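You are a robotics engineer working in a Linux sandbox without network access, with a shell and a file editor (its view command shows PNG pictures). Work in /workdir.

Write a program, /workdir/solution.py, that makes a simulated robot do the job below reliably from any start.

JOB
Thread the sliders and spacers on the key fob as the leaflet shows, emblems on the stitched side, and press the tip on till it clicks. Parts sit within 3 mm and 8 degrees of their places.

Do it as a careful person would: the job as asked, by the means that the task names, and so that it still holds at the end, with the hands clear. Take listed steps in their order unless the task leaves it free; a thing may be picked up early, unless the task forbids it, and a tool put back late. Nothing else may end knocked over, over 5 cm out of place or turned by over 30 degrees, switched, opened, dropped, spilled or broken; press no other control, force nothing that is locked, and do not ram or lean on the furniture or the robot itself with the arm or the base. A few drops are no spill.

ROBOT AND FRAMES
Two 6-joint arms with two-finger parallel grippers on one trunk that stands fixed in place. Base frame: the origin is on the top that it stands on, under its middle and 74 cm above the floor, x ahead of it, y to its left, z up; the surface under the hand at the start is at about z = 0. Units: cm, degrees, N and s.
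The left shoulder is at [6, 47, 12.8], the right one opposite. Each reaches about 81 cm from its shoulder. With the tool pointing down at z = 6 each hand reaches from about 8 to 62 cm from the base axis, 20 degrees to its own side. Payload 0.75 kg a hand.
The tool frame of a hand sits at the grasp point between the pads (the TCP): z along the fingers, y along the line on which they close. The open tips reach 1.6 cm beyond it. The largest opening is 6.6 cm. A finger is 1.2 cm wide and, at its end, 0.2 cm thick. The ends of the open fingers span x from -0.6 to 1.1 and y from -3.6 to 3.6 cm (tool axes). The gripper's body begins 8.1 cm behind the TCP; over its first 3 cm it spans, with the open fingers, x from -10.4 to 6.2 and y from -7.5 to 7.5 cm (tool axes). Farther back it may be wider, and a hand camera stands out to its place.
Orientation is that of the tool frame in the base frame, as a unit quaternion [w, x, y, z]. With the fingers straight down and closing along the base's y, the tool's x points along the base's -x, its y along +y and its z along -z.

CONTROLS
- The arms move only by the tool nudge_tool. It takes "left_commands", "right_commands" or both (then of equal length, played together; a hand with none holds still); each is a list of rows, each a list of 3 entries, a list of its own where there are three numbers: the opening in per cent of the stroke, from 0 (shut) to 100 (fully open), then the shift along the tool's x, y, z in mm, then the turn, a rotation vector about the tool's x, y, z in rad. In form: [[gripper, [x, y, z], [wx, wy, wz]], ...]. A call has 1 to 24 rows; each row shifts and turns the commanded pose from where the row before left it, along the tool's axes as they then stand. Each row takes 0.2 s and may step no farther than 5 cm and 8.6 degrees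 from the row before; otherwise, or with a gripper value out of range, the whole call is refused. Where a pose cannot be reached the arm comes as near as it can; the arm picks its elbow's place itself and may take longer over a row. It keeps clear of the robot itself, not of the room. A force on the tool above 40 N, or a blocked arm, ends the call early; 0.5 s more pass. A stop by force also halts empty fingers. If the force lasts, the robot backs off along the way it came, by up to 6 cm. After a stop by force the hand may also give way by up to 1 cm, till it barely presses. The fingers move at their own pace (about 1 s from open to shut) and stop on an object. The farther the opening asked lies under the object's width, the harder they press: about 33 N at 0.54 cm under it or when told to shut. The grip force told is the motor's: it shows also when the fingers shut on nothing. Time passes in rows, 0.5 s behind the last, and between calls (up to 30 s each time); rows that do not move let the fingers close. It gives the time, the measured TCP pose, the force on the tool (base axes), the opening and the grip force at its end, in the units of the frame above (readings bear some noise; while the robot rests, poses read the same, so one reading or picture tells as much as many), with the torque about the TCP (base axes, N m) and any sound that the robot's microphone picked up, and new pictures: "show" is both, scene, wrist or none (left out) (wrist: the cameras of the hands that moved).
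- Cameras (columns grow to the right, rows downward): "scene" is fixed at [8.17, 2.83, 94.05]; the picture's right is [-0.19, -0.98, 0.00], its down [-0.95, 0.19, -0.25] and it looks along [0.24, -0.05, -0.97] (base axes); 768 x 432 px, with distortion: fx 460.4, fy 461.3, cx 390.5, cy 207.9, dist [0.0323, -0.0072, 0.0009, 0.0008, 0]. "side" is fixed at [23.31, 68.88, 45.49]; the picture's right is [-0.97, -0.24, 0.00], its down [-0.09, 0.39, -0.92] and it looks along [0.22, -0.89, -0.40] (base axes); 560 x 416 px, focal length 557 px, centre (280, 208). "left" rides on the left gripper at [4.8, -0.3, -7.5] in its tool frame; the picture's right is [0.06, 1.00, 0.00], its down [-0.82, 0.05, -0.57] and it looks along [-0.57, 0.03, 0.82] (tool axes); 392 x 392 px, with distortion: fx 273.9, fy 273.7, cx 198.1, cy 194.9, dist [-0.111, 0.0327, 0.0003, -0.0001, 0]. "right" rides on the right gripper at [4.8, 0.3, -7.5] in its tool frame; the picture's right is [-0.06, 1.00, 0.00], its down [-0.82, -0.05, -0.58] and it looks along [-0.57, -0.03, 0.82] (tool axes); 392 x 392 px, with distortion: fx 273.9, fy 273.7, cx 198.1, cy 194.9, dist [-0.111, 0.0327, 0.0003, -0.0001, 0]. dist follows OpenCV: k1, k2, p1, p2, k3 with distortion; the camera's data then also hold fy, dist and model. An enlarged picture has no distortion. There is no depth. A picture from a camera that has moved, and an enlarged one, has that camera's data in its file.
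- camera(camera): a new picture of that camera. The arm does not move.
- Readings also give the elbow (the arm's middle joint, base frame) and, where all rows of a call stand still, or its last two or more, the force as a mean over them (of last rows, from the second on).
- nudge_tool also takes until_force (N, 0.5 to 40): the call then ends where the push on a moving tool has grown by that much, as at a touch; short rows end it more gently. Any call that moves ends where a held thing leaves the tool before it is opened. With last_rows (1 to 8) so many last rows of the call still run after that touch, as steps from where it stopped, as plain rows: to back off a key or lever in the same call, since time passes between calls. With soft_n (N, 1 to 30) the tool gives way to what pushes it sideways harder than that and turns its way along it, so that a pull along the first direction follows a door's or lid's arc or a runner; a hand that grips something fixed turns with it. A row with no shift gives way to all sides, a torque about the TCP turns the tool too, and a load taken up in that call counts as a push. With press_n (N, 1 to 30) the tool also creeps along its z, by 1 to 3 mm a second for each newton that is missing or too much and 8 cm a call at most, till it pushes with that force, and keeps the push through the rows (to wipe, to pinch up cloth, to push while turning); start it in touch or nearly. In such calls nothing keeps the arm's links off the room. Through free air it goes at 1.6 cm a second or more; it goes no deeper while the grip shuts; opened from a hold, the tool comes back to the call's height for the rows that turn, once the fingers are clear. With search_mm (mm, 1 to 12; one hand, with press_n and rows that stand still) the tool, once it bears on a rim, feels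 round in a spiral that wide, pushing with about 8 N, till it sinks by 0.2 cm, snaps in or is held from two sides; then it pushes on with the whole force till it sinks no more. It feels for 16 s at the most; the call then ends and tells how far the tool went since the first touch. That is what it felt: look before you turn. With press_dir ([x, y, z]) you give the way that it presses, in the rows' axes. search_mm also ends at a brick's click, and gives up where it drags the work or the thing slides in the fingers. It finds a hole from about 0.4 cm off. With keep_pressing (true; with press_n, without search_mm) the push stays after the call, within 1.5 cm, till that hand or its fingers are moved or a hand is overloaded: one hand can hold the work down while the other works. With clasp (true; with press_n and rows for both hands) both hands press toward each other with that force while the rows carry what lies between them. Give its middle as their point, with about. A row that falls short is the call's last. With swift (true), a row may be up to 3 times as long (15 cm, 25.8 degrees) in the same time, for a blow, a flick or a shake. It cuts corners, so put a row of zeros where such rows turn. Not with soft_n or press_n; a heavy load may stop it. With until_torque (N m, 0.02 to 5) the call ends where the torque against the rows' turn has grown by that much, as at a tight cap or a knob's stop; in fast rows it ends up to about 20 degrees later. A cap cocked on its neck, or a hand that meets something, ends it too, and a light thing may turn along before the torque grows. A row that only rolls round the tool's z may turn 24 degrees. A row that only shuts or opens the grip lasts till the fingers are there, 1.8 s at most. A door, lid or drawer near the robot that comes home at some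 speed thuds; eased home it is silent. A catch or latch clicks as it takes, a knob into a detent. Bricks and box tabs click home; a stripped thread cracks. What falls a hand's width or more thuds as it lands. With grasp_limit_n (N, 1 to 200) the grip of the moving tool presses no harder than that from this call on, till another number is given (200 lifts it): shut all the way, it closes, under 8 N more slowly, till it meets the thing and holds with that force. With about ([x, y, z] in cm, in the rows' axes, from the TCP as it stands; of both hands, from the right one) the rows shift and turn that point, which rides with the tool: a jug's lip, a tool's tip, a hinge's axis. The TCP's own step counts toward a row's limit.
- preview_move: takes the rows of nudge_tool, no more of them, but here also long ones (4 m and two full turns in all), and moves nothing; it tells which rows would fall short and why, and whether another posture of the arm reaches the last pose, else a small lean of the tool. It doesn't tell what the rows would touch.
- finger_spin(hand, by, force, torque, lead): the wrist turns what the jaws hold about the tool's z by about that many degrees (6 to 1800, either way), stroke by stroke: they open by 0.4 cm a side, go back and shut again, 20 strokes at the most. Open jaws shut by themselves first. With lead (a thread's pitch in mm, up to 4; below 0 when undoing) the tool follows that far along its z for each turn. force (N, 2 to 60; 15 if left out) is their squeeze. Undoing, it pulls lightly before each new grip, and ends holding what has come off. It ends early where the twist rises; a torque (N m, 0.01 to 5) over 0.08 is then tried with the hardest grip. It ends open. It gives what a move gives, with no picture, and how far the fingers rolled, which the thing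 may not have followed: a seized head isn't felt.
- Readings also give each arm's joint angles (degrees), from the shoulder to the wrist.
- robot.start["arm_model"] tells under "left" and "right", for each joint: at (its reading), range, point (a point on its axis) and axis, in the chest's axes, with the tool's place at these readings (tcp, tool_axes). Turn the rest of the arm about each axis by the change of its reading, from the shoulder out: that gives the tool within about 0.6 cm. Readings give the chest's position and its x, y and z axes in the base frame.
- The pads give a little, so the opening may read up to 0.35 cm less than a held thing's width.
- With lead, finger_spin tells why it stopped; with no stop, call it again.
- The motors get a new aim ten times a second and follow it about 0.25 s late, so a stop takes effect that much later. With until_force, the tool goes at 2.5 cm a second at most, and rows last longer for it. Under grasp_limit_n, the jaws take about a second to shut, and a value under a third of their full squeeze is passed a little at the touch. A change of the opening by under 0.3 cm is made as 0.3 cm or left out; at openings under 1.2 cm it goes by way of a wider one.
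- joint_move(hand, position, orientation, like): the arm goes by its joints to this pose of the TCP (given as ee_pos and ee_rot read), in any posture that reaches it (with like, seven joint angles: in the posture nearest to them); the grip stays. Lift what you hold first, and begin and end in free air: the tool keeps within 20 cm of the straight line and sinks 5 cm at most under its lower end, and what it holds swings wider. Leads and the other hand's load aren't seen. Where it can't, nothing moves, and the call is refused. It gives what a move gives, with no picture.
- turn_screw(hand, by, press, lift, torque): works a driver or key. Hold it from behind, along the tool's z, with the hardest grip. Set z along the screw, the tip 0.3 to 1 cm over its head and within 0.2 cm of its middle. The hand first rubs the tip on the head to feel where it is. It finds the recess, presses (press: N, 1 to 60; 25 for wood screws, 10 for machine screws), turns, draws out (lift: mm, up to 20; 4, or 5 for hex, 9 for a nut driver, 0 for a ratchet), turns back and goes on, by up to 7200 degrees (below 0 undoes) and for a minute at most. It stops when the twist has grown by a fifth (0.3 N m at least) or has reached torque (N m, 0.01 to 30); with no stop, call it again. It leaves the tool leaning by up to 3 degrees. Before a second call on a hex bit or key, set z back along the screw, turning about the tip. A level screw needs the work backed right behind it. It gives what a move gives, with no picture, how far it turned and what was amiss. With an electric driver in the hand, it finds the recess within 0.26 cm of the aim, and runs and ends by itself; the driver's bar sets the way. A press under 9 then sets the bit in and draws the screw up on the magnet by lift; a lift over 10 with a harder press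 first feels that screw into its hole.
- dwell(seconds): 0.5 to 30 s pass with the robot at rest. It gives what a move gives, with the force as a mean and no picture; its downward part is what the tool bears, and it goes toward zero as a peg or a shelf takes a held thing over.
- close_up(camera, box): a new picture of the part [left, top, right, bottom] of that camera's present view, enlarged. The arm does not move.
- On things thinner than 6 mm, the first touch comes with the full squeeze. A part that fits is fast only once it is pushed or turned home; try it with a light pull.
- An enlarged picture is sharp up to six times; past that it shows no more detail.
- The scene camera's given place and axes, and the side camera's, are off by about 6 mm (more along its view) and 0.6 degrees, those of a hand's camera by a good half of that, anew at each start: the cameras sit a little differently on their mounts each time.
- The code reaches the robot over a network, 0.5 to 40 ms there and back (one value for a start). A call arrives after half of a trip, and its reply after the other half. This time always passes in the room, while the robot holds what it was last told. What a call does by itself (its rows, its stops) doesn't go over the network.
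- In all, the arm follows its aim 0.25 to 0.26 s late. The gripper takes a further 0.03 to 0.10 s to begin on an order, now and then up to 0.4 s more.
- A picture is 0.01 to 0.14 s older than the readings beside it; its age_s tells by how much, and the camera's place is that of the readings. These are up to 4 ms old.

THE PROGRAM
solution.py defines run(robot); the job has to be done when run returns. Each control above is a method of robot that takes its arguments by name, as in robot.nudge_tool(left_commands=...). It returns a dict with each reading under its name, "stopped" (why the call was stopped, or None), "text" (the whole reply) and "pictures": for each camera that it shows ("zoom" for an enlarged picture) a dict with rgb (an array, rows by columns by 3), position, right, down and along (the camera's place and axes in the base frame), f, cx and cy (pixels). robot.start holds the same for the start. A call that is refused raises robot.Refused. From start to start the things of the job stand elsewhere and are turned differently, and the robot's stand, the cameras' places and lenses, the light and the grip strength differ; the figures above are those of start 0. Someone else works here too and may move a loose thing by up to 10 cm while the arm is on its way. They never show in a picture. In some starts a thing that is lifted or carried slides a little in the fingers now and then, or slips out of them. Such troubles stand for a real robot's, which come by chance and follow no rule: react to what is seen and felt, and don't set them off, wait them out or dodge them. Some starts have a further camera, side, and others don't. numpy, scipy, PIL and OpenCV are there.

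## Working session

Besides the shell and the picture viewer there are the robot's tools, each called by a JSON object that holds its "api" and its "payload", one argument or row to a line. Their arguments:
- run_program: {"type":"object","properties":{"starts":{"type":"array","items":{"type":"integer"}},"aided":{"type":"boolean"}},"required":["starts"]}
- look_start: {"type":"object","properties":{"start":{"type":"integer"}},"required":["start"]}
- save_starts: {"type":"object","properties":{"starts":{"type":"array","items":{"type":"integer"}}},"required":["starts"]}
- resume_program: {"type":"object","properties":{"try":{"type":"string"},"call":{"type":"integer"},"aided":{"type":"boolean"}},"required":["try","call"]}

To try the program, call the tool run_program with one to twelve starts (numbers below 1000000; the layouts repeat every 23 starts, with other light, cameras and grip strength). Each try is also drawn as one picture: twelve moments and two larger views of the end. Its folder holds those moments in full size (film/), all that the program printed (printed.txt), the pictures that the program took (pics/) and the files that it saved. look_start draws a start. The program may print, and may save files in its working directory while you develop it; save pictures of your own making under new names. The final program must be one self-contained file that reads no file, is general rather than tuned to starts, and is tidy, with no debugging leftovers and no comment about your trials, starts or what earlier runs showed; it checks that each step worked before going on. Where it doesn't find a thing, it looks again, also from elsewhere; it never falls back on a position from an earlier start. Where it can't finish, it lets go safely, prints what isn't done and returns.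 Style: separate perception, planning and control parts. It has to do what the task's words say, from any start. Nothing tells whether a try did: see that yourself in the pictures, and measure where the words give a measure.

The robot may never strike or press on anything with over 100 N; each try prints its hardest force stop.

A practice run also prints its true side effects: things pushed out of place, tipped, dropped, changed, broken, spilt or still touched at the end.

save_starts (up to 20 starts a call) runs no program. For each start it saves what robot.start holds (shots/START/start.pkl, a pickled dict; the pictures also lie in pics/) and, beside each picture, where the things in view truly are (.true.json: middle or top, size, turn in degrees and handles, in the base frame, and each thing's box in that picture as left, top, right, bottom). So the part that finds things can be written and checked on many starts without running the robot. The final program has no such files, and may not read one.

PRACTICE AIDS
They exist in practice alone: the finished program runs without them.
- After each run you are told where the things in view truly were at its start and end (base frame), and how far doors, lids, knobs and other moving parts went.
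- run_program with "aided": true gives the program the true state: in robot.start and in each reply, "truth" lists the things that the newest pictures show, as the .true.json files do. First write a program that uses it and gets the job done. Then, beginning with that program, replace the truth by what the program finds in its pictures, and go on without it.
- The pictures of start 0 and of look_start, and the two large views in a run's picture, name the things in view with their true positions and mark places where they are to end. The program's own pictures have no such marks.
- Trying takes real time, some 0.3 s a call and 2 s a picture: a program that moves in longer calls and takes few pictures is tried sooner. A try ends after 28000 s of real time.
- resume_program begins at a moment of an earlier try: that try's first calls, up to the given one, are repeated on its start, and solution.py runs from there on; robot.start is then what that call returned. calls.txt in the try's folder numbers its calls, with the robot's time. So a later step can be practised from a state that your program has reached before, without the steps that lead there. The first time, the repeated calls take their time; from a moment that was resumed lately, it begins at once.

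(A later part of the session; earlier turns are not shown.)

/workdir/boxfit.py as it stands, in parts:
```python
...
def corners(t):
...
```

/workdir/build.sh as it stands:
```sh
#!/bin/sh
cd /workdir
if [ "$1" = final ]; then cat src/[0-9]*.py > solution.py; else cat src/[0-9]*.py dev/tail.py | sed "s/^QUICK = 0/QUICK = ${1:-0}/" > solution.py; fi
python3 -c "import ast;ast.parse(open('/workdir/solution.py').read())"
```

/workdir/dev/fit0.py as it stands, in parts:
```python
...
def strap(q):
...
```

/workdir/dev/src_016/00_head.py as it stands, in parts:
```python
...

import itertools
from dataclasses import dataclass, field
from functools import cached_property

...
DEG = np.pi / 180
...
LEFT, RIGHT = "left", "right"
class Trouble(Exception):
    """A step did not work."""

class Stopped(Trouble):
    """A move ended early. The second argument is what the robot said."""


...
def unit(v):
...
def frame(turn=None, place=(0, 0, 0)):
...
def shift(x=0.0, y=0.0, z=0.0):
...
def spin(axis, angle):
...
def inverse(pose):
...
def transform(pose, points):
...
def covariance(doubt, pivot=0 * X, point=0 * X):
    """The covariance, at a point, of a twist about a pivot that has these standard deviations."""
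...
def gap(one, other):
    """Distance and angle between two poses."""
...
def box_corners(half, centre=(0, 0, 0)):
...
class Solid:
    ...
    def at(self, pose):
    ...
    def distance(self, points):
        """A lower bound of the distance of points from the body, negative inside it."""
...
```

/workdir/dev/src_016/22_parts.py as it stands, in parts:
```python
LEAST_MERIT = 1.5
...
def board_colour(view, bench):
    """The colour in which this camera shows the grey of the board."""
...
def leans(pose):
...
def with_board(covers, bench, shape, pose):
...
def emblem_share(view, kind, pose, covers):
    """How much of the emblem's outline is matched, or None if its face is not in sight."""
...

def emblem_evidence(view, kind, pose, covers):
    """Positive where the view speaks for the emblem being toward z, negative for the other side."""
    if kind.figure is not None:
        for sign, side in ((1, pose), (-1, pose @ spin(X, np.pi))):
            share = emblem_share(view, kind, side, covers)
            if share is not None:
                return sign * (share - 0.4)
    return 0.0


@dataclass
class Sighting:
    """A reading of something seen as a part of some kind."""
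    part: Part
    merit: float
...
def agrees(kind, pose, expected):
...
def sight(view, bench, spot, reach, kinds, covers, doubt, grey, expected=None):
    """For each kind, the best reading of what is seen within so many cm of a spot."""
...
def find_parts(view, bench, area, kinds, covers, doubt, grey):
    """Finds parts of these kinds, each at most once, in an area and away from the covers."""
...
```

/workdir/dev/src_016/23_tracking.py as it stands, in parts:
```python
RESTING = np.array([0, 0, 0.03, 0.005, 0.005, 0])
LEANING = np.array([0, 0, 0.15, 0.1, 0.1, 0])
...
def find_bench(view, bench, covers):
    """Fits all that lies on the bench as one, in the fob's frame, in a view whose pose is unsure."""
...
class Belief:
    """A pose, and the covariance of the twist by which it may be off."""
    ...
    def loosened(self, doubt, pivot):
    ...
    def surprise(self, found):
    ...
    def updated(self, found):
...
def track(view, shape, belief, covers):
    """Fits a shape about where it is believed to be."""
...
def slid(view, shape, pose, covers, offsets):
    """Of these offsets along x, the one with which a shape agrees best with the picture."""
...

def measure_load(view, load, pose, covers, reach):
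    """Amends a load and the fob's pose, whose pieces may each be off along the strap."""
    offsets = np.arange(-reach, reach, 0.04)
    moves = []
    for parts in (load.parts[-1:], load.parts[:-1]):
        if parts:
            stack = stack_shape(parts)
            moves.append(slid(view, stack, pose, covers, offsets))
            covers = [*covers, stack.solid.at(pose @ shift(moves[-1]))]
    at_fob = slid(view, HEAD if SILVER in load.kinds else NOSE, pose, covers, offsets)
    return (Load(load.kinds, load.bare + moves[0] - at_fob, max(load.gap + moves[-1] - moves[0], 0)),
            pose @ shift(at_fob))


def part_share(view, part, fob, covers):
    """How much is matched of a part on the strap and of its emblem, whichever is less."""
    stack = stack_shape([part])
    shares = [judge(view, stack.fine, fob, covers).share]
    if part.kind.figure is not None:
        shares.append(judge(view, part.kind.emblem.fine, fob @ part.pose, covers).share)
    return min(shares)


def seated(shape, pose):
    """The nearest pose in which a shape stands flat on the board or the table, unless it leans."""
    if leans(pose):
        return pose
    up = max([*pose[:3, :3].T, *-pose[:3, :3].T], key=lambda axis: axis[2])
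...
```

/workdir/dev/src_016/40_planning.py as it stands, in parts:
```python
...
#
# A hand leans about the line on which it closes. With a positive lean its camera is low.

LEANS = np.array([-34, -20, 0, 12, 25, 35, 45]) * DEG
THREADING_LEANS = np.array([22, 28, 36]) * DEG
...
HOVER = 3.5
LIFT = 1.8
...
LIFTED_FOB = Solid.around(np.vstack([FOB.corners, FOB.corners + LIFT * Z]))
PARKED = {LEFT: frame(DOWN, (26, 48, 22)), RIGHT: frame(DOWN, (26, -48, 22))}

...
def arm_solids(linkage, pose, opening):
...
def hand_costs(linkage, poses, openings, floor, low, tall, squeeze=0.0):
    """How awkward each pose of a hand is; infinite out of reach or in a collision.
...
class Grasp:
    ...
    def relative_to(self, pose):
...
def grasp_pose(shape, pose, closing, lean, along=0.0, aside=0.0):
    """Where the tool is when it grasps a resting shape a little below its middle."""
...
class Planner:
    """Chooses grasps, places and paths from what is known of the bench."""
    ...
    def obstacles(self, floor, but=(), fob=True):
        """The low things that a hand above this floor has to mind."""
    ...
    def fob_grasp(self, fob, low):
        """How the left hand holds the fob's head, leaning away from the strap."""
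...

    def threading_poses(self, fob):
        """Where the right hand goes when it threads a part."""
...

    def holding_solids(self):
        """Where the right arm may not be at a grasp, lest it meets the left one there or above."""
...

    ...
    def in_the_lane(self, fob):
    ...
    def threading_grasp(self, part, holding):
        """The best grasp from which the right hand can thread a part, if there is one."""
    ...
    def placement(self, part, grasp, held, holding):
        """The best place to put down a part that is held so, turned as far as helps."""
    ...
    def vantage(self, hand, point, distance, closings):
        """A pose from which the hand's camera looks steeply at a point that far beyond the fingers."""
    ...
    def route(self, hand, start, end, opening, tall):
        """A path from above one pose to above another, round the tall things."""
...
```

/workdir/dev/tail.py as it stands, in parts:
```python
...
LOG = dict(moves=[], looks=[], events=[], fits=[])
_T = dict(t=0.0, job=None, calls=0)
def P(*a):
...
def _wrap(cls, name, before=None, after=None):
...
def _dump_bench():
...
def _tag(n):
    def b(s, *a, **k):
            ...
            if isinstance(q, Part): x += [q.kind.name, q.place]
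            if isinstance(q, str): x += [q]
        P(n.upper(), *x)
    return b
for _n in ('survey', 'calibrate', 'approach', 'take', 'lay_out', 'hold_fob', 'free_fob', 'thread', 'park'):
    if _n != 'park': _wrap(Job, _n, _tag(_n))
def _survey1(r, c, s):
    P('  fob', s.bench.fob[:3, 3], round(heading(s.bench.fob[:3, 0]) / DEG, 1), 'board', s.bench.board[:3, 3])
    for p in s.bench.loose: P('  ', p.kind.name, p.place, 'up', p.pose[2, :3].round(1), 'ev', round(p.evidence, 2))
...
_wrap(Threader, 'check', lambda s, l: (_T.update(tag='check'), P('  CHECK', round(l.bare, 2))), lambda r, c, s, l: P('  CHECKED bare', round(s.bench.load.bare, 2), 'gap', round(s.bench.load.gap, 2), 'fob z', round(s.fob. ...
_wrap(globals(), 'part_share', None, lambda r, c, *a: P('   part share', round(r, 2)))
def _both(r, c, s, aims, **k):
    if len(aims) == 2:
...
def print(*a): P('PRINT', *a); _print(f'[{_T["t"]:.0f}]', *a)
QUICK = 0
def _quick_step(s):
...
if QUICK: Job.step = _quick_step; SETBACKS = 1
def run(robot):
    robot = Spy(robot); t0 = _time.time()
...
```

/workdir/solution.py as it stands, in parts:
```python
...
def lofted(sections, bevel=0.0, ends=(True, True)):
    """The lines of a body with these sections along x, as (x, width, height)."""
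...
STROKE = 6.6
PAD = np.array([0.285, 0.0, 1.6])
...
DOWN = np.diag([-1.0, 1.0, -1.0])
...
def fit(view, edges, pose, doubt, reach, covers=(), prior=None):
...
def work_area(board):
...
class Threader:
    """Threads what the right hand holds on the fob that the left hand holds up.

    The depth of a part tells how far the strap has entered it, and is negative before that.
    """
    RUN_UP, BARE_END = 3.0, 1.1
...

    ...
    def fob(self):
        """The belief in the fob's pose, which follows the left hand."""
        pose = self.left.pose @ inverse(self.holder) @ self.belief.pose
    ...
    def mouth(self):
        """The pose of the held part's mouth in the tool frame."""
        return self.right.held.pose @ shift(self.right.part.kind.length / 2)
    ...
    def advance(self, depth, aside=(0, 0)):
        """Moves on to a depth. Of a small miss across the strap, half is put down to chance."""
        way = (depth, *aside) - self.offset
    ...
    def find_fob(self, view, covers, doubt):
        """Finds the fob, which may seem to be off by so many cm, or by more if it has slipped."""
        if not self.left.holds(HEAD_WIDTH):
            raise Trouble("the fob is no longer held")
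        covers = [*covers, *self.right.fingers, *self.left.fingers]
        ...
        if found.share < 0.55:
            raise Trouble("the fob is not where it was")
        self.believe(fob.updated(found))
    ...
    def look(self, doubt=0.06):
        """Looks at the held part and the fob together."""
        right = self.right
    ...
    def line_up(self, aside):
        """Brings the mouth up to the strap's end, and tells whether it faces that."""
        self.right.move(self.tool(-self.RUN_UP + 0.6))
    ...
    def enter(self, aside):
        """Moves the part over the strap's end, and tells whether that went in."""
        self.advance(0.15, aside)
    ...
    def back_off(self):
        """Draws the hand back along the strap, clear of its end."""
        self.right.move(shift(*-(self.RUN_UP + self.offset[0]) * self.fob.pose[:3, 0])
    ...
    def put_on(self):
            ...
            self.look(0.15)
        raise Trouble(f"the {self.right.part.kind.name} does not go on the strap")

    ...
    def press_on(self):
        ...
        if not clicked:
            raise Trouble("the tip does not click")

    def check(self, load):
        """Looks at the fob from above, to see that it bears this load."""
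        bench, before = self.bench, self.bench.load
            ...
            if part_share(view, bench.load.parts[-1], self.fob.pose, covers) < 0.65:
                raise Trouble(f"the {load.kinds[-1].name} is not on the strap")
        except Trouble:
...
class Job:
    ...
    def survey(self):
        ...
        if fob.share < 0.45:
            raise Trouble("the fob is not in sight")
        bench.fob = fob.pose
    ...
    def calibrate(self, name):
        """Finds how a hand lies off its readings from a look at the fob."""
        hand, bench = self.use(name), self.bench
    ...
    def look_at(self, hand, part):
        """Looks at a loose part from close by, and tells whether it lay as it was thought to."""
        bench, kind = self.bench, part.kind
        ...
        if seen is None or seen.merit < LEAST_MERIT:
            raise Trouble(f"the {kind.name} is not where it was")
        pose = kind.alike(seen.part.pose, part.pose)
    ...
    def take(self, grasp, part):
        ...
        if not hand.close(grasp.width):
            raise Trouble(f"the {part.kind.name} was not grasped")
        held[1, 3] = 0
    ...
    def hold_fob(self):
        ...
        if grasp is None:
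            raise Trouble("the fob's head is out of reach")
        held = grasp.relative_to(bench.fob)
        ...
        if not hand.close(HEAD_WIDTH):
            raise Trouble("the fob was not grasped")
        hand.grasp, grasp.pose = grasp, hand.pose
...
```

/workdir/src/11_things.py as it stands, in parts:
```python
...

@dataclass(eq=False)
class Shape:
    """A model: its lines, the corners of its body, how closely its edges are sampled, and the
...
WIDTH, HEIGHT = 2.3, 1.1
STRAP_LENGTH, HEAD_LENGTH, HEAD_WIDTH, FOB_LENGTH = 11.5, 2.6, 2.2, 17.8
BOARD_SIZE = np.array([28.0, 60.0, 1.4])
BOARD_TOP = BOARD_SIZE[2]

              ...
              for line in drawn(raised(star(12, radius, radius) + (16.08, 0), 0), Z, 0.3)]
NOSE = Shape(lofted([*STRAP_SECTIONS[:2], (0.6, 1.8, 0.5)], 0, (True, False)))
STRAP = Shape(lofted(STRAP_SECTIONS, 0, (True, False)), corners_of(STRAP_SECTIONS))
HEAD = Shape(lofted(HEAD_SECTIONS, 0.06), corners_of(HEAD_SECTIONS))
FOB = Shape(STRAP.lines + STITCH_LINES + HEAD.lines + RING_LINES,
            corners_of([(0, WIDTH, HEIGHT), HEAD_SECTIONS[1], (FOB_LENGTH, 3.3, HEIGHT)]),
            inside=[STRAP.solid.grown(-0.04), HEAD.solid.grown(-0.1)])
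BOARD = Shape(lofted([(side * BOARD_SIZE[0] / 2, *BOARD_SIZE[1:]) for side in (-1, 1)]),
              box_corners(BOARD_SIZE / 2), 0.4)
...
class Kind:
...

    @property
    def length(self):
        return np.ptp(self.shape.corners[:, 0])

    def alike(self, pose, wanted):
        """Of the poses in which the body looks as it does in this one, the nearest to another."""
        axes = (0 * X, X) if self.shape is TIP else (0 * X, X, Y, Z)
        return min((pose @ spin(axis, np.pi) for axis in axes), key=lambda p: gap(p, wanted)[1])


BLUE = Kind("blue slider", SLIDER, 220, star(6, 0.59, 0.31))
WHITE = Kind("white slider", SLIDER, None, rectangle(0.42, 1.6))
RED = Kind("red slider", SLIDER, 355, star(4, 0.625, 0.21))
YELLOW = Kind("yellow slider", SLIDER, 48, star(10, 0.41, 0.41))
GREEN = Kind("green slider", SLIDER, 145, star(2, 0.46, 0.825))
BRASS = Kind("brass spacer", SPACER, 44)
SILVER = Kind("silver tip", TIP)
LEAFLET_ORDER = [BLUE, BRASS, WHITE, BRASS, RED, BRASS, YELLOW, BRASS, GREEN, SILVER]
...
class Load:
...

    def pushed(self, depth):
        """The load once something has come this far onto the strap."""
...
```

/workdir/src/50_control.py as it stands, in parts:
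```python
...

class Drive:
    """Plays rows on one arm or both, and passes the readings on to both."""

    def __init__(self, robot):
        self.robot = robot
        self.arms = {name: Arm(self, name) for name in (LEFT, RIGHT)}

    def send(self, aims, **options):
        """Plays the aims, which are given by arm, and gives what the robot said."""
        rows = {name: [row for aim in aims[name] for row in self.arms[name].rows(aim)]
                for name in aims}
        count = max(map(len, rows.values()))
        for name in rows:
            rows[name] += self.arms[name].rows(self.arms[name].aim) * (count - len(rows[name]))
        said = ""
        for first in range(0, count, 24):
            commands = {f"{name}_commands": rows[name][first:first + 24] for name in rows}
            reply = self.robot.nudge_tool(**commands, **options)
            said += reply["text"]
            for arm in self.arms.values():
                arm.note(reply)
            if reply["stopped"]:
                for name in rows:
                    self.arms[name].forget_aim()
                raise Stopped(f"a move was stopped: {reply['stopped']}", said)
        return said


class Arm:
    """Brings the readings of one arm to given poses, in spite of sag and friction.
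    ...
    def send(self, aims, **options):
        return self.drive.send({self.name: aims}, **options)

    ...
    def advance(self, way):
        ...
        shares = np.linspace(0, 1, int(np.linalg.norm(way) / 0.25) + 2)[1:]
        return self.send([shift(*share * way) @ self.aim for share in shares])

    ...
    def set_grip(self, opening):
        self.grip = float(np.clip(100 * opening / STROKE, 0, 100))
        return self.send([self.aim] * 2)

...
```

```bash
cd /workdir && python3 - <<'E'
def sub(f,a,b,n=1):
    s=open(f).read(); assert s.count(a)>=1,(f,a); open(f,'w').write(s.replace(a,b) if n==0 else s.replace(a,b,n))
def cut(f,a,b,new):
    s=open(f).read(); i=s.index(a); j=s.index(b,i) if b else len(s); open(f,'w').write(s[:i]+new+s[j:])
f='src/00_head.py'
cut(f,'class Stopped(Trouble)','# =====','')
sub(f,"import itertools\n","import itertools\nfrom collections import Counter\n")
f='src/11_things.py'
sub(f,'''NOSE = Shape(lofted([*STRAP_SECTIONS[:2], (0.6, 1.8, 0.5)], 0, (True, False)))
''','''NOSE_LINES = lofted([*STRAP_SECTIONS[:2], (0.6, 1.8, 0.5)], 0, (True, False))
''')
sub(f,'''FOB = Shape(STRAP.lines''','''ENDS = Shape(NOSE_LINES + HEAD.lines + RING_LINES)
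FOB = Shape(STRAP.lines''')
sub(f,'''STRAP_LENGTH, HEAD_LENGTH, HEAD_WIDTH, FOB_LENGTH = 11.5, 2.6, 2.2, 17.8
''','''STRAP_LENGTH, HEAD_LENGTH, HEAD_WIDTH, FOB_LENGTH = 11.5, 2.6, 2.2, 17.8
BARE_END = 1.15
''')
cut(f,'    def pushed(self, depth):','@dataclass\nclass Bench','''    @property
    def variants(self):
        """This load, and as it would be with a part less or with the next one."""
        count, loads = len(self.kinds), [self]
        if count:
            loads.append(Load(self.kinds[:-1], self.bare + self.kinds[-1].length + self.gap))
        for kind in LEAFLET_ORDER[count:count + 1]:
            loads.append(Load((*self.kinds, kind), min(self.bare - kind.length, BARE_END)))
        return loads

    def pushed(self, depth):
        """The load once something has come this far onto the strap."""
        way = max(depth - self.bare, 0)
        return Load(self.kinds, self.bare + way, max(self.gap - way, 0)) if way else self


''')
f='src/22_parts.py'
cut(f,'def emblem_evidence','@dataclass\nclass Sighting','''def emblem_evidence(view, kind, pose, covers):
    """Positive where the view speaks for the emblem being toward z, negative for the other side.

    On white, glare may wash the emblem out, so less of it has to show.
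    """
    if kind.figure is not None:
        for sign, side in ((1, pose), (-1, pose @ spin(X, np.pi))):
            share = emblem_share(view, kind, side, covers)
            if share is not None:
                return sign * (share - (0.25 if kind.hue is None else 0.4))
    return 0.0


''')
f='src/23_tracking.py'
cut(f,'def measure_load','def seated','''def measure_load(view, load, pose, covers, reach):
    """Amends a load and the fob's pose, whose pieces may each be off along the strap."""
    offsets = np.arange(-reach, reach, 0.05)
    moves = []
    for parts in (load.parts[-1:], load.parts[:-1]):
        if parts:
            stack = stack_shape(parts)
            moves.append(slid(view, stack, pose, covers, offsets))
            covers = [*covers, stack.solid.at(pose @ shift(moves[-1]))]
    if not moves:
        return Load(), pose
    at_ends = slid(view, ENDS, pose, covers, offsets)
    space = max(load.gap + moves[-1] - moves[0], 0)
    return Load(load.kinds, load.bare + moves[0] - at_ends, space), pose @ shift(at_ends)


def read_load(view, loads, pose, covers, reach):
    """Measures which of these loads the fob bears. The first is the likeliest."""
    def merit(load, pose):
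        found = judge(view, load.fob.fine, pose, covers)
        return found.length * (found.share - 0.55) + 0.5 * (load.kinds == loads[0].kinds)

    readings = [measure_load(view, load, pose, covers, reach) for load in loads]
    return max(readings, key=lambda reading: merit(*reading))


''')
f='src/40_planning.py'
cut(f,'    def threading_poses','    def holding_solids','''    def station_cost(self, fob, low):
        """How awkward it is to hold the fob up from this pose and to thread parts on it."""
        grasp = self.fob_grasp(fob, low)
        if grasp is None:
            return np.inf
        closing = unit(np.cross(Z, fob[:3, 0]))
        poses = np.array([grasp_pose(SLIDER, fob @ shift(x, 0, LIFT), closing, lean)
                          for lean in THREADING_LEANS[[0, -1]] for x in (-3.5, 2.0)])
        holding = arm_solids(self.linkages[LEFT], shift(z=LIFT) @ grasp.pose, HEAD_WIDTH)
        costs = hand_costs(self.linkages[RIGHT], poses, WIDTH, BOARD_TOP, [], self.tall(*holding))
        return grasp.cost + costs.max()

    def fob_place(self, shunned):
        """The best clear place for the fob on the board, away from those that are shunned."""
        bench, low = self.bench, self.obstacles(BOARD_TOP, fob=False)
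        places = []
        for x, y in itertools.product(np.arange(-10.5, 11, 1.5), np.arange(-26, 11, 2.0)):
            fob = bench.board @ upright((x, y, (BOARD_TOP + HEIGHT) / 2), 90 * DEG)
            body = FOB.solid.at(fob)
            if (all(body.distance(solid.corners).min() > 0.8 for solid in low)
                    and all(gap(fob, other)[0] > 3.5 for other in shunned)):
                far = np.linalg.norm(fob[:2, 3] - STATION)
                places.append((0.15 * far + 0.7 * len(self.in_the_lane(fob)), fob))
        places = sorted(places, key=lambda place: place[0])[:20]
        costs = [cost + 2 * self.station_cost(fob, low) for cost, fob in places]
        if not np.isfinite(costs).any():
            raise Trouble("there is no other place for the fob")
        return places[np.argmin(costs)][1]

''')
sub(f,'''PARKED = {''','''STATION = np.array([31.0, -3.0])
PARKED = {''')
sub(f,'''# A hand leans about the line on which it closes. With a positive lean its camera is low.
''','''# A hand leans about the line on which it closes. With a positive lean its camera is low. The
# station is where both arms have the most room to work on the strap's end.
''')
f='src/50_control.py'
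cut(f,'class Drive:','class Arm:','''class Drive:
    """Plays rows on one arm or both, passes the readings on to both, and counts the clicks."""

    def __init__(self, robot):
        self.robot, self.clicks = robot, 0
        self.arms = {name: Arm(self, name) for name in (LEFT, RIGHT)}

    def send(self, aims, **options):
        """Plays the aims, which are given by arm."""
        rows = {name: [row for aim in aims[name] for row in self.arms[name].rows(aim)]
                for name in aims}
        count = max(map(len, rows.values()))
        for name in rows:
            rows[name] += self.arms[name].rows(self.arms[name].aim) * (count - len(rows[name]))
        for first in range(0, count, 24):
            commands = {f"{name}_commands": rows[name][first:first + 24] for name in rows}
            reply = self.robot.nudge_tool(**commands, **options)
            self.clicks += "snap" in reply["text"] or "click" in reply["text"]
            for arm in self.arms.values():
                arm.note(reply)
            if reply["stopped"]:
                for name in rows:
                    self.arms[name].forget_aim()
                raise Trouble(f"a move was {reply['stopped']}")


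''')
sub(f,"        return self.drive.send({self.name: aims}, **options)","        self.drive.send({self.name: aims}, **options)")
sub(f,"        return self.send([shift(*share * way)","        self.send([shift(*share * way)")
sub(f,"        return self.send([self.aim] * 2)","        self.send([self.aim] * 2)")
sub(f,"def send(self, aims, **options):","def send(self, aims):",0)
sub(f,"**commands, **options","**commands"); sub(f,"{self.name: aims}, **options","{self.name: aims}")
E
cat > src/55_threading.py <<'E'


class Threader:
    """Threads what the right hand holds on the fob that the left hand holds up.

    The depth of a part tells how far the strap has entered it, and is negative before that.
    """
    RUN_UP = 3.0
    ASIDE = [(0, 0), (0, 0), (0, 0.12), (0, -0.12), (0.12, 0), (-0.12, 0)]

    def __init__(self, left, right, bench):
        self.left, self.right, self.bench = left, right, bench
        self.holder = left.pose
        self.belief = Belief(bench.fob, covariance(np.repeat([0.1, 0.03], 3),
                                                   transform(left.pose, PAD), bench.fob[:3, 3]))

    @property
    def fob(self):
        """The belief in the fob's pose, which follows the left hand."""
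        pose = self.left.pose @ inverse(self.holder) @ self.belief.pose
        return Belief(pose, self.belief.spread)

    @property
    def rise(self):
        """The angle at which the strap rises toward its end."""
        return -np.arcsin(self.fob.pose[2, 0])

    @property
    def mouth(self):
        """The pose of the held part's mouth in the tool frame."""
        return self.right.held.pose @ shift(self.right.part.kind.length / 2)

    @property
    def offset(self):
        """The depth of the held part, and how far its mouth is beside the strap and above it."""
        return (inverse(self.fob.pose) @ self.right.pose @ self.mouth)[:3, 3]

    def tool(self, depth):
        return self.fob.pose @ shift(depth) @ inverse(self.mouth)

    def believe(self, fob):
        self.holder, self.belief = self.left.pose, fob

    def find_fob(self, view, covers, doubt):
        """Finds the fob, which may seem to be off by so many cm, or by more if it has slipped."""
        if not self.left.holds(HEAD_WIDTH):
            raise Trouble("the fob is no longer held")
        covers = [*covers, *self.right.fingers, *self.left.fingers]
        for doubt in (doubt, 0.6):
            fob = self.fob.loosened(doubt * np.repeat([1, 0.06], 3), self.fob.place)
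            found = track(view, self.bench.load.fob, fob, covers)
            if found.share > 0.7 and fob.surprise(found) < 20:
                break
        if found.share < 0.55:
            raise Trouble("the fob is not where it was")
        self.believe(fob.updated(found))
        return covers

    def look_along(self, hand, doubt):
        """Looks at the whole fob with an empty hand or the one that holds it."""
        view = hand.look(transform(self.fob.pose, FOB_SURROUNDINGS))
        return view, self.find_fob(view, [], doubt)

    def look(self, doubt=0.06):
        """Looks at the held part and the fob together."""
        right = self.right
        view = right.look(np.vstack([transform(self.fob.pose, box_corners((8, 2, 0.8), 7.5 * X)),
                                     transform(right.pose, box_corners(1.4, PAD))]))
        right.look_at_part(view)
        self.find_fob(view, [right.part.kind.shape.solid.at(right.pose @ right.held.pose)], doubt)

    def advance(self, depth, aside=(0, 0)):
        """Moves on to a depth. Of a small miss across the strap, half is put down to chance."""
        way = (depth, *aside) - self.offset
        way[1:] -= np.clip(way[1:], -0.1, 0.1) / 2
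        self.right.arm.advance(self.fob.pose[:3, :3] @ way)
        self.bench.load = self.bench.load.pushed(self.offset[0])

    def line_up(self, aside):
        """Brings the mouth up to the strap's end, and tells whether it faces that."""
        self.right.move(self.tool(-self.RUN_UP + 0.6))
        for depths in ((-1.9, -1.45), (-0.85, -0.3)):
            for depth in depths:
                self.advance(depth, aside)
            self.look()
        return np.abs(self.offset[1:] - aside).max() < 0.17

    def enter(self, aside):
        """Moves the part over the strap's end, and tells whether that went in."""
        self.advance(0.15, aside)
        self.advance(0.75, np.array(aside) / 2)
        self.look(0.1)
        depth, *across = self.offset
        free_way = 0.22 if self.right.part.kind is SILVER else 0.45
        return depth > free_way and np.abs(across).max() < 0.22

    def back_off(self):
        """Draws the hand back along the strap, clear of its end."""
        way = (self.RUN_UP + self.offset[0]) * self.fob.pose[:3, 0]
        self.right.move(shift(*-way) @ self.right.pose, 0.5)

    def put_on(self):
        self.look(0.35)
        for aside in self.ASIDE:
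            if self.line_up(aside) and self.enter(aside):
                return
            self.back_off()
            self.look(0.15)
        raise Trouble(f"the {self.right.part.kind.name} does not go on the strap")

    def slide_on(self):
        depth = self.right.part.kind.length + BARE_END
        for _ in range(3):
            if self.offset[0] < depth - 0.15:
                self.advance(depth, self.offset[1:])

    def press_on(self, clicks):
        """Presses the tip and the fob together, harder and harder, till there is another click."""
        drive, along = self.left.arm.drive, self.fob.pose[:3, 0]
        aims = {name: arm.aim for name, arm in drive.arms.items()}

        def press(forces):
            drive.send({name: [drive.arms[name].pushing(aims[name], sense * force * along)
                               for force in forces] for name, sense in ((LEFT, -1), (RIGHT, 1))})

        force = 0
        while force < 18 and drive.clicks == clicks:
            force += 2
            press((force - 1, force))
        press(np.linspace(force, 2, force // 2 + 1))
        if drive.clicks == clicks:
            raise Trouble("the tip does not click")

    def check(self, load):
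        """Looks at the fob from above, to see that it bears this load."""
        self.bench.load = load
        view, covers = self.look_along(self.right, 0.2)
        self.bench.load, pose = read_load(view, load.variants[:2], self.fob.pose, covers, 1.0)
        self.believe(Belief(pose, self.fob.spread))
        if self.bench.load.kinds != load.kinds:
            raise Trouble(f"the {load.kinds[-1].name} is not on the strap")
        self.find_fob(view, [], 0.1)

    def thread(self):
        right, kind, clicks = self.right, self.right.part.kind, self.right.arm.drive.clicks
        try:
            self.put_on()
            if kind is SILVER:
                self.press_on(clicks)
            else:
                self.slide_on()
        except Trouble:
            if right.holds(WIDTH):
                self.back_off()
            raise
        load = Load((*self.bench.load.kinds, kind), self.offset[0] - kind.length,
                    0.25 * (kind is BRASS))
        right.release(WIDTH + 1.0)
        self.check(load)
E
cat > src/60_job.py <<'E'


# ======================================================================== the job

SURE = 0.25
STEPS, SETBACKS = 40, 6


class Job:
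    def __init__(self, robot):
        self.hands = {name: Hand(robot, arm) for name, arm in Drive(robot).arms.items()}
        self.overhead = Overhead(robot)
        self.bench = Bench()
        linkages = {name: hand.arm.linkage for name, hand in self.hands.items()}
        self.planner = Planner(linkages, self.bench)
        self.calibrated = set()
        self.threader = None

    @property
    def remaining(self):
        return LEAFLET_ORDER[len(self.bench.load.kinds):]

    @property
    def missing(self):
        known = Counter(part.kind for part in self.bench.loose)
        return list((Counter(self.remaining) - known).elements())

    def other(self, hand):
        return self.hands[LEFT if hand.name == RIGHT else RIGHT]

    # ---- getting about

    def travel(self, hand, pose, opening=None):
        other = self.other(hand)
        tall = self.planner.tall(*arm_solids(other.arm.linkage, other.pose, other.arm.opening))
        path = self.planner.route(hand.name, hand.pose, pose, opening or hand.arm.opening, tall)
        if gap(hand.pose, path[0])[0] > 0.5:
            hand.move(path[0], 1.2)
        if opening:
            hand.arm.grip = 100 * opening / STROKE
        hand.follow(path[1:] or path)
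        hand.go(pose, ROUGH)

    def park(self, hand):
        if gap(hand.pose, PARKED[hand.name])[0] > 5:
            self.travel(hand, PARKED[hand.name])

    def use(self, name):
        """Gives a hand, calibrated if the fob is known, with the other one out of its way."""
        hand = self.hands[name]
        if not self.threader:
            self.park(self.other(hand))
        if name not in self.calibrated and self.bench.fob is not None:
            self.calibrate(hand)
        return hand

    def hover(self, name, point, distance, closings):
        """Gives a hand once its camera looks down at a point, or None if it cannot."""
        pose = self.planner.vantage(name, point, distance, closings)
        if pose is None:
            return None
        hand = self.use(name)
        self.travel(hand, pose, STROKE)
        return hand

    # ---- looking

    def survey(self):
        """Finds all things anew, with the hands out of the way."""
        self.clear_hands()
        bench = self.bench
        view = self.overhead.survey(bench)
        fob = find_fob(view, bench)
        if fob.share < 0.45:
            bench.fob = self.search_fob()
            fob = find_fob(view, bench)
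        if fob.share > 0.35:
            bench.load, bench.fob = read_load(view, bench.load.variants, fob.pose, (), 1.6)
        covers = [LEAFLET.solid.at(bench.leaflet), FOB.solid.at(bench.fob)]
        found = find_parts(view, bench, work_area(bench.board), self.remaining, covers,
                           FLAT_DOUBT, board_colour(view, bench))
        for part, known in itertools.product(found, bench.loose):
            if part.kind is known.kind and agrees(part.kind, part.pose, known.pose):
                part.weigh(np.sign(part.pose[:3, 2] @ known.pose[:3, 2]) * known.evidence)
        bench.loose = found

    def look_around(self, spots, radius):
        """Views from the hands of the surroundings of spots, which are given on the board."""
        for spot in transform(self.bench.board, raised(spots, BOARD_TOP / 2)):
            hand = self.hover(LEFT if spot[1] > 0 else RIGHT, spot, 1.4 * radius, [Y, -Y, X, -X])
            if hand:
                area = raised(rectangle(2 * radius, 2 * radius), 0) + spot
                yield hand, hand.look(area), area

    def search_fob(self):
        self.bench.fob = None
        for _, view, _ in self.look_around([(0, 0), (0, -14), (0, 14)], 16):
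            fob = find_fob(view, self.bench)
            if fob.share > 0.55:
                return fob.pose
        raise Trouble("the fob is not in sight")

    def search_parts(self):
        """Looks for the missing parts with the hands' cameras, and tells whether all were found."""
        bench = self.bench
        spots = [(x, y) for y in (-28, -14, 0, 14, 28) for x in (-12, 1, 14)]
        for hand, view, area in self.look_around(spots, 9):
            covers = hand.fingers + self.planner.obstacles(BOARD_TOP) + self.planner.tall()
            doubt = 2 * hand.calibration.doubt(area.mean(axis=0)) + FLAT_DOUBT
            for part in find_parts(view, bench, area, self.missing, covers, doubt, hand.grey):
                part.pose, part.doubt = seated(part.kind.shape, part.pose), 1.0
                bench.loose.append(part)
            if not self.missing:
                return True
        return False

    def calibrate(self, hand):
        """Finds how a hand lies off its readings from a look at the fob."""
        bench = self.bench
        across = unit(np.cross(Z, bench.fob[:3, 0]))
        middle = transform(bench.fob, FOB_LENGTH / 2 * X)
        pose = self.planner.vantage(hand.name, middle, 13, [across, -across])
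        if pose is None:
            raise Trouble(f"the {hand.name} hand cannot get over the fob")
        self.travel(hand, pose, STROKE)
        view = hand.look(bench.board_solid.corners)
        found = find_bench(view, bench, hand.fingers)
        if judge(view, bench.load.fob.fine, found.pose, hand.fingers).share < 0.7:
            raise Trouble(f"the {hand.name} camera does not find the fob")
        hand.calibration.learn(found, bench.fob, covariance(RESTING + [0.1, 0.1, 0, 0, 0, 0.01]))
        hand.grey = board_colour(hand.placed(view), bench)
        self.calibrated.add(hand.name)

    def look_at(self, hand, part):
        """Looks at a loose part from close by, and tells whether it lay as it was thought to."""
        bench, kind = self.bench, part.kind
        doubt = np.hypot(hand.calibration.doubt(part.place), [part.doubt] * 2 + [0] * 4)
        reach = float(np.clip(3 * doubt[:3].max(), 1.4, 2.0))
        view = hand.look(transform(frame(hand.pose[:3, :3], part.place), box_corners(reach + 1.2)))
        covers = hand.fingers + self.planner.obstacles(BOARD_TOP, [part])
        seen = sight(view, bench, part.place, reach, [kind], covers,
                     2 * doubt + [1, 1, 0, 0, 0, 0.3], hand.grey, part.pose).get(kind)
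        if seen is None or seen.merit < LEAST_MERIT:
            raise Trouble(f"the {kind.name} is not where it was")
        pose = kind.alike(seen.part.pose, part.pose)
        unmoved = (agrees(kind, pose, part.pose)
                   and gap(pose, part.pose)[0] < 3 * np.linalg.norm(doubt[:3]))
        hiding = with_board(covers, bench, kind.shape, pose)
        found = fit(view, kind.shape.fine, pose, np.repeat([0.6, 0.15], 3), 0.1, hiding)
        if not unmoved:
            part.pose, part.evidence, part.doubt = seated(kind.shape, found.pose), 0.0, 2.0
        part.weigh(emblem_evidence(view, kind, found.pose, hiding))
        found.pose = kind.alike(found.pose, part.pose)
        spread = covariance((LEANING if leans(part.pose) else RESTING)
                            + part.doubt * np.array([1, 1, 0, 0, 0, 0.5]))
        part.pose = seated(kind.shape, hand.calibration.learn(found, part.pose, spread))
        part.doubt = 0.12
        return unmoved

    def inspect(self, part):
        """Looks at a slider from several sides, till it is sure which way its emblem faces."""
        for closing in (Y, X, -X, -Y):
            hand = self.hover(RIGHT, part.place, 5, [closing])
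            if hand:
                self.look_at(hand, part)
            if part.evidence >= SURE:
                return
        part.evidence = SURE

    def look_at_fob(self, hand):
        bench = self.bench
        view = hand.look(transform(bench.fob, FOB_SURROUNDINGS))
        head, origin = transform(bench.fob, [HEAD.corners.mean(axis=0), 0 * X])
        spread = covariance([0.1, 0.1, 0.03, 0.006, 0.006, 0.015], head, origin)
        doubt = 1.5 * hand.calibration.doubt(head) + np.repeat([0.2, 0], 3)
        seeming = Belief(bench.fob, spread).loosened(doubt, head)
        found = track(view, bench.load.fob, seeming, hand.fingers)
        if found.share < 0.55:
            raise Trouble("the fob is not where it was")
        bench.fob = hand.calibration.learn(found, bench.fob, spread)

    # ---- handling parts

    def approach(self, grasp, part):
        """Looks at a part from above a grasp, and tells whether that, moved with it, still suits."""
        hand = self.use(grasp.hand)
        self.travel(hand, shift(z=HOVER) @ grasp.pose, grasp.opening)
        before = part.pose
        unmoved = self.look_at(hand, part)
        grasp.pose = part.pose @ inverse(part.kind.alike(before, part.pose)) @ grasp.pose
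        return unmoved and part.pose[:3, 2] @ before[:3, 2] > 0

    def take(self, grasp, part):
        hand = self.hands[grasp.hand]
        hand.go(shift(z=1.5) @ grasp.pose)
        hand.go(grasp.pose)
        held = inverse(hand.pose) @ part.pose
        if not hand.close(grasp.width):
            hand.release(grasp.opening)
            raise Trouble(f"the {part.kind.name} was not grasped")
        held[1, 3] = 0
        hand.part, hand.grasp = part, grasp
        hand.held = Belief(held, covariance([0.15, 0.05, 0.15, 0.03, 0.08, 0.03]))
        self.bench.loose.remove(part)
        hand.move(shift(z=HOVER) @ hand.pose)

    def set_down(self, hand, pose):
        """Brings what a hand holds down to the board, with the tool at this pose."""
        if gap(shift(z=LIFT) @ pose, hand.pose)[0] > 1.5:
            self.travel(hand, shift(z=1.5) @ pose)
        hand.go(shift(z=0.4) @ pose)
        hand.move(shift(z=-0.1) @ pose, 0.25)

    def lay_out(self, move):
        part, grasp, planner = move.part, move.grasp, self.planner
        if not self.approach(grasp, part):
            return
        hand = self.hands[grasp.hand]
        self.take(grasp, part)
        hand.look_at_part(hand.look(transform(hand.pose, box_corners(1.8, PAD))))
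        move = planner.placement(part, grasp, hand.held.pose, planner.holding_solids()) or move
        self.set_down(hand, move.release)
        part.pose, part.doubt = move.rest, 0.4
        self.bench.loose.append(part)
        hand.release(grasp.width + 1.0)
        self.look_at(hand, part)

    def thread(self):
        hand = self.hands[RIGHT]
        forward = inverse(frame(DOWN) @ spin(Y, -THREADING_LEANS[1]))
        hand.held.pose = hand.part.kind.alike(hand.held.pose, forward)
        self.travel(hand, self.threader.tool(-Threader.RUN_UP))
        self.threader.thread()

    # ---- handling the fob

    def hold_fob(self):
        bench, hand = self.bench, self.use(LEFT)
        grasp = self.planner.fob_grasp(bench.fob, self.planner.obstacles(BOARD_TOP, fob=False))
        if grasp is None:
            raise Trouble("the fob's head is out of reach")
        held = grasp.relative_to(bench.fob)
        self.travel(hand, shift(z=HOVER) @ grasp.pose, grasp.opening)
        for rise in (1.5, 0):
            self.look_at_fob(hand)
            hand.go(shift(z=rise) @ bench.fob @ inverse(held))
        if not hand.close(HEAD_WIDTH):
            hand.release(grasp.opening)
            raise Trouble("the fob was not grasped")
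        hand.grasp, grasp.pose = grasp, hand.pose
        self.threader = Threader(hand, self.hands[RIGHT], bench)
        hand.go(shift(z=LIFT) @ hand.pose, ROUGH)
        hand.arm.relax()
        self.threader.look_along(hand, 0.15)

    def free_fob(self, place=None):
        """Lays the fob down at a place or where it lay, and elsewhere if something is under it."""
        if not self.threader:
            return
        self.park(self.hands[RIGHT])
        bench, hand, threader = self.bench, self.hands[LEFT], self.threader
        places = [bench.fob if place is None else place]
        tool = inverse(hand.grasp.relative_to(bench.fob))
        try:
            while hand.holds(HEAD_WIDTH):
                self.set_down(hand, places[-1] @ tool)
                threader.look_along(hand, 0.35)
                if threader.rise < 2.5 * DEG or len(places) == 3:
                    bench.fob = seated(FOB, threader.fob.pose)
                    return
                places.append(self.planner.fob_place(places))
            raise Trouble("the fob is no longer held")
        finally:
            self.threader = None
            hand.release(HEAD_WIDTH + 1.2)

    def move_fob(self):
        place = self.planner.fob_place([self.bench.fob])
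        self.hold_fob()
        self.free_fob(place)
        self.survey()

    def clear_hands(self):
        """Puts back what the hands hold, and takes them out of the way."""
        for hand in self.hands.values():
            if hand.part:
                if hand.holds(hand.grasp.width):
                    self.set_down(hand, hand.grasp.pose)
                hand.release(hand.grasp.opening)
        self.free_fob()
        for name in (RIGHT, LEFT):
            self.park(self.hands[name])

    # ---- the order of the work

    def prepare(self):
        """Takes a step toward having all parts ready for the right hand; False if they are."""
        bench, planner = self.bench, self.planner
        holding = planner.holding_solids()
        awkward = planner.in_the_lane(bench.fob) + [
            part for part in bench.loose if not planner.threading_grasp(part, holding)]
        unsure = [part for part in bench.loose
                  if part.kind.figure is not None and part.evidence < SURE]
        cramped = not self.threader and planner.station_cost(bench.fob, []) > 1.5
        if not (self.missing or awkward or unsure or cramped):
            return False
        if self.threader:
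            self.free_fob()
        elif self.missing:
            if not self.search_parts():
                name = self.missing[0].name
                self.move_fob()
                raise Trouble(f"the {name} is not in sight")
        elif cramped and planner.fob_grasp(bench.fob, planner.obstacles(BOARD_TOP, fob=False)):
            self.move_fob()
        elif awkward:
            move = next(filter(None, map(planner.move, awkward)), None)
            if move is None:
                self.move_fob()
                raise Trouble(f"the {awkward[0].kind.name} cannot be grasped")
            self.lay_out(move)
        elif unsure:
            self.inspect(unsure[0])
        else:
            raise Trouble("the fob's head is out of reach")
        return True

    def thread_next(self):
        if self.threader and abs(self.threader.rise) > 4 * DEG:
            self.free_fob()
        if not self.threader:
            if RIGHT not in self.calibrated:
                self.use(RIGHT)
            self.hold_fob()
        holding = self.planner.holding_solids()
        grasps = {part: self.planner.threading_grasp(part, holding)
                  for part in self.bench.loose if part.kind is self.remaining[0]}
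        part = min(grasps, key=lambda part: grasps[part].cost if grasps[part] else np.inf)
        if grasps[part] and self.approach(grasps[part], part):
            if part.kind.figure is None or part.evidence >= SURE:
                self.take(grasps[part], part)
                self.thread()

    def attempt(self):
        """Looks at how things stand and goes on from there. Tells whether the job was seen done."""
        self.survey()
        if not self.remaining:
            return True
        for _ in range(STEPS):
            if self.remaining and not self.prepare():
                self.thread_next()
        return False

    def give_up(self):
        try:
            self.clear_hands()
        except Trouble:
            for hand in self.hands.values():
                hand.arm.set_grip(STROKE)
        print("Not done:", ", ".join(kind.name for kind in self.remaining) or "the last check")

    def run(self):
        for hand in self.hands.values():
            hand.learn_mount()
        most, setbacks = 0, 0
        while setbacks < SETBACKS:
            try:
                if self.attempt():
                    print("Done: all parts are on the fob, and the tip has clicked.")
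                    return
            except Trouble as trouble:
                print(f"Looking again, as {trouble}.")
            count = len(self.bench.load.kinds)
            most, setbacks = max(most, count), 0 if count > most else setbacks + 1
        self.give_up()


def run(robot):
    Job(robot).run()
E
python3 - <<'E'
def sub(f,a,b,n=1):
    s=open(f).read(); assert s.count(a)>=1,(f,a); open(f,'w').write(s.replace(a,b) if n==0 else s.replace(a,b,n))
def cut(f,a,b,new):
    s=open(f).read(); i=s.index(a); j=s.index(b,i) if b else len(s); open(f,'w').write(s[:i]+new+s[j:])
sub('/workdir/src/11_things.py','BOARD = Shape(','FOB_SURROUNDINGS = box_corners((10, 2.3, 0.8), 8.5 * X)\nBOARD = Shape(')
f='/workdir/dev/tail.py'
sub(f,"for _n in ('survey', 'calibrate', 'approach', 'take', 'lay_out', 'hold_fob', 'free_fob', 'thread', 'park'):","for _n in ('survey', 'calibrate', 'approach', 'take', 'lay_out', 'hold_fob', 'free_fob', 'thread', 'move_fob', 'search_parts', 'search_fob', 'inspect', 'set_down'):")
sub(f,"            if isinstance(q, str): x += [q]\n","            if isinstance(q, Hand): x += [q.name]\n        if n == 'free_fob' and not s.threader: return\n")
cut(f,"_wrap(globals(), 'part_share'","def _both",'''def _ml(r, c, view, load, pose, covers, reach):
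    j = judge(view, r[0].fob.fine, r[1], covers); P('   load', len(load.kinds), 'bare', round(r[0].bare, 2), 'gap', round(r[0].gap, 2), 'merit', round(j.length * (j.share - 0.55), 1), 'share', round(j.share, 2), 'slid', round((inverse(pose) @ r[1])[0, 3], 2))
_wrap(globals(), 'measure_load', None, _ml)
def _ov(v, c, s, b): LOG.setdefault('surveys', []).append(dict(view=(cv2.imencode('.png', v.rgb)[1], v.pose, v.focal, v.centre), bench=_copy.deepcopy(_dump_bench()), t=_T['t'], truth=s.robot.truth))
_wrap(Overhead, 'survey', None, _ov)
_wrap(globals(), 'find_fob', None, lambda r, c, *a: P('   find fob', round(r.share, 2)))
''')
cut(f,"QUICK = 0","def run(robot)","")
sub(f,"P('  fob', s.bench.fob[:3, 3]","P('  load', len(s.bench.load.kinds), 'fob', s.bench.fob[:3, 3]")
E
./build.sh final && python3 dev/lint.py solution.py | head -50; ./build.sh
```

```text
undefined []
unused []
attrs ['as_matrix', 'as_rotvec', 'close_up', 'cycle', 'elements', 'equations', 'from_euler', 'from_matrix', 'from_quat', 'nudge_tool', 'product']
long [344, 452, 592, 653, 693, 704, 738, 779, 995, 1009, 1116, 1236, 1301, 1530, 1546, 1641, 1668, 1707, 1794, 1842, 1919, 2315]
```

```bash
cd /workdir && python3 - <<'E'
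def sub(f,a,b,n=1):
    s=open(f).read(); assert s.count(a)>=1,(f,a); open(f,'w').write(s.replace(a,b) if n==0 else s.replace(a,b,n))
sub('src/60_job.py',"if gap(shift(z=LIFT) @ pose, hand.pose)[0] > 1.5:","if np.greater(gap(shift(z=LIFT) @ pose, hand.pose), (1.5, 8 * DEG)).any():")
E
./build.sh
```

```text
(no output)
```

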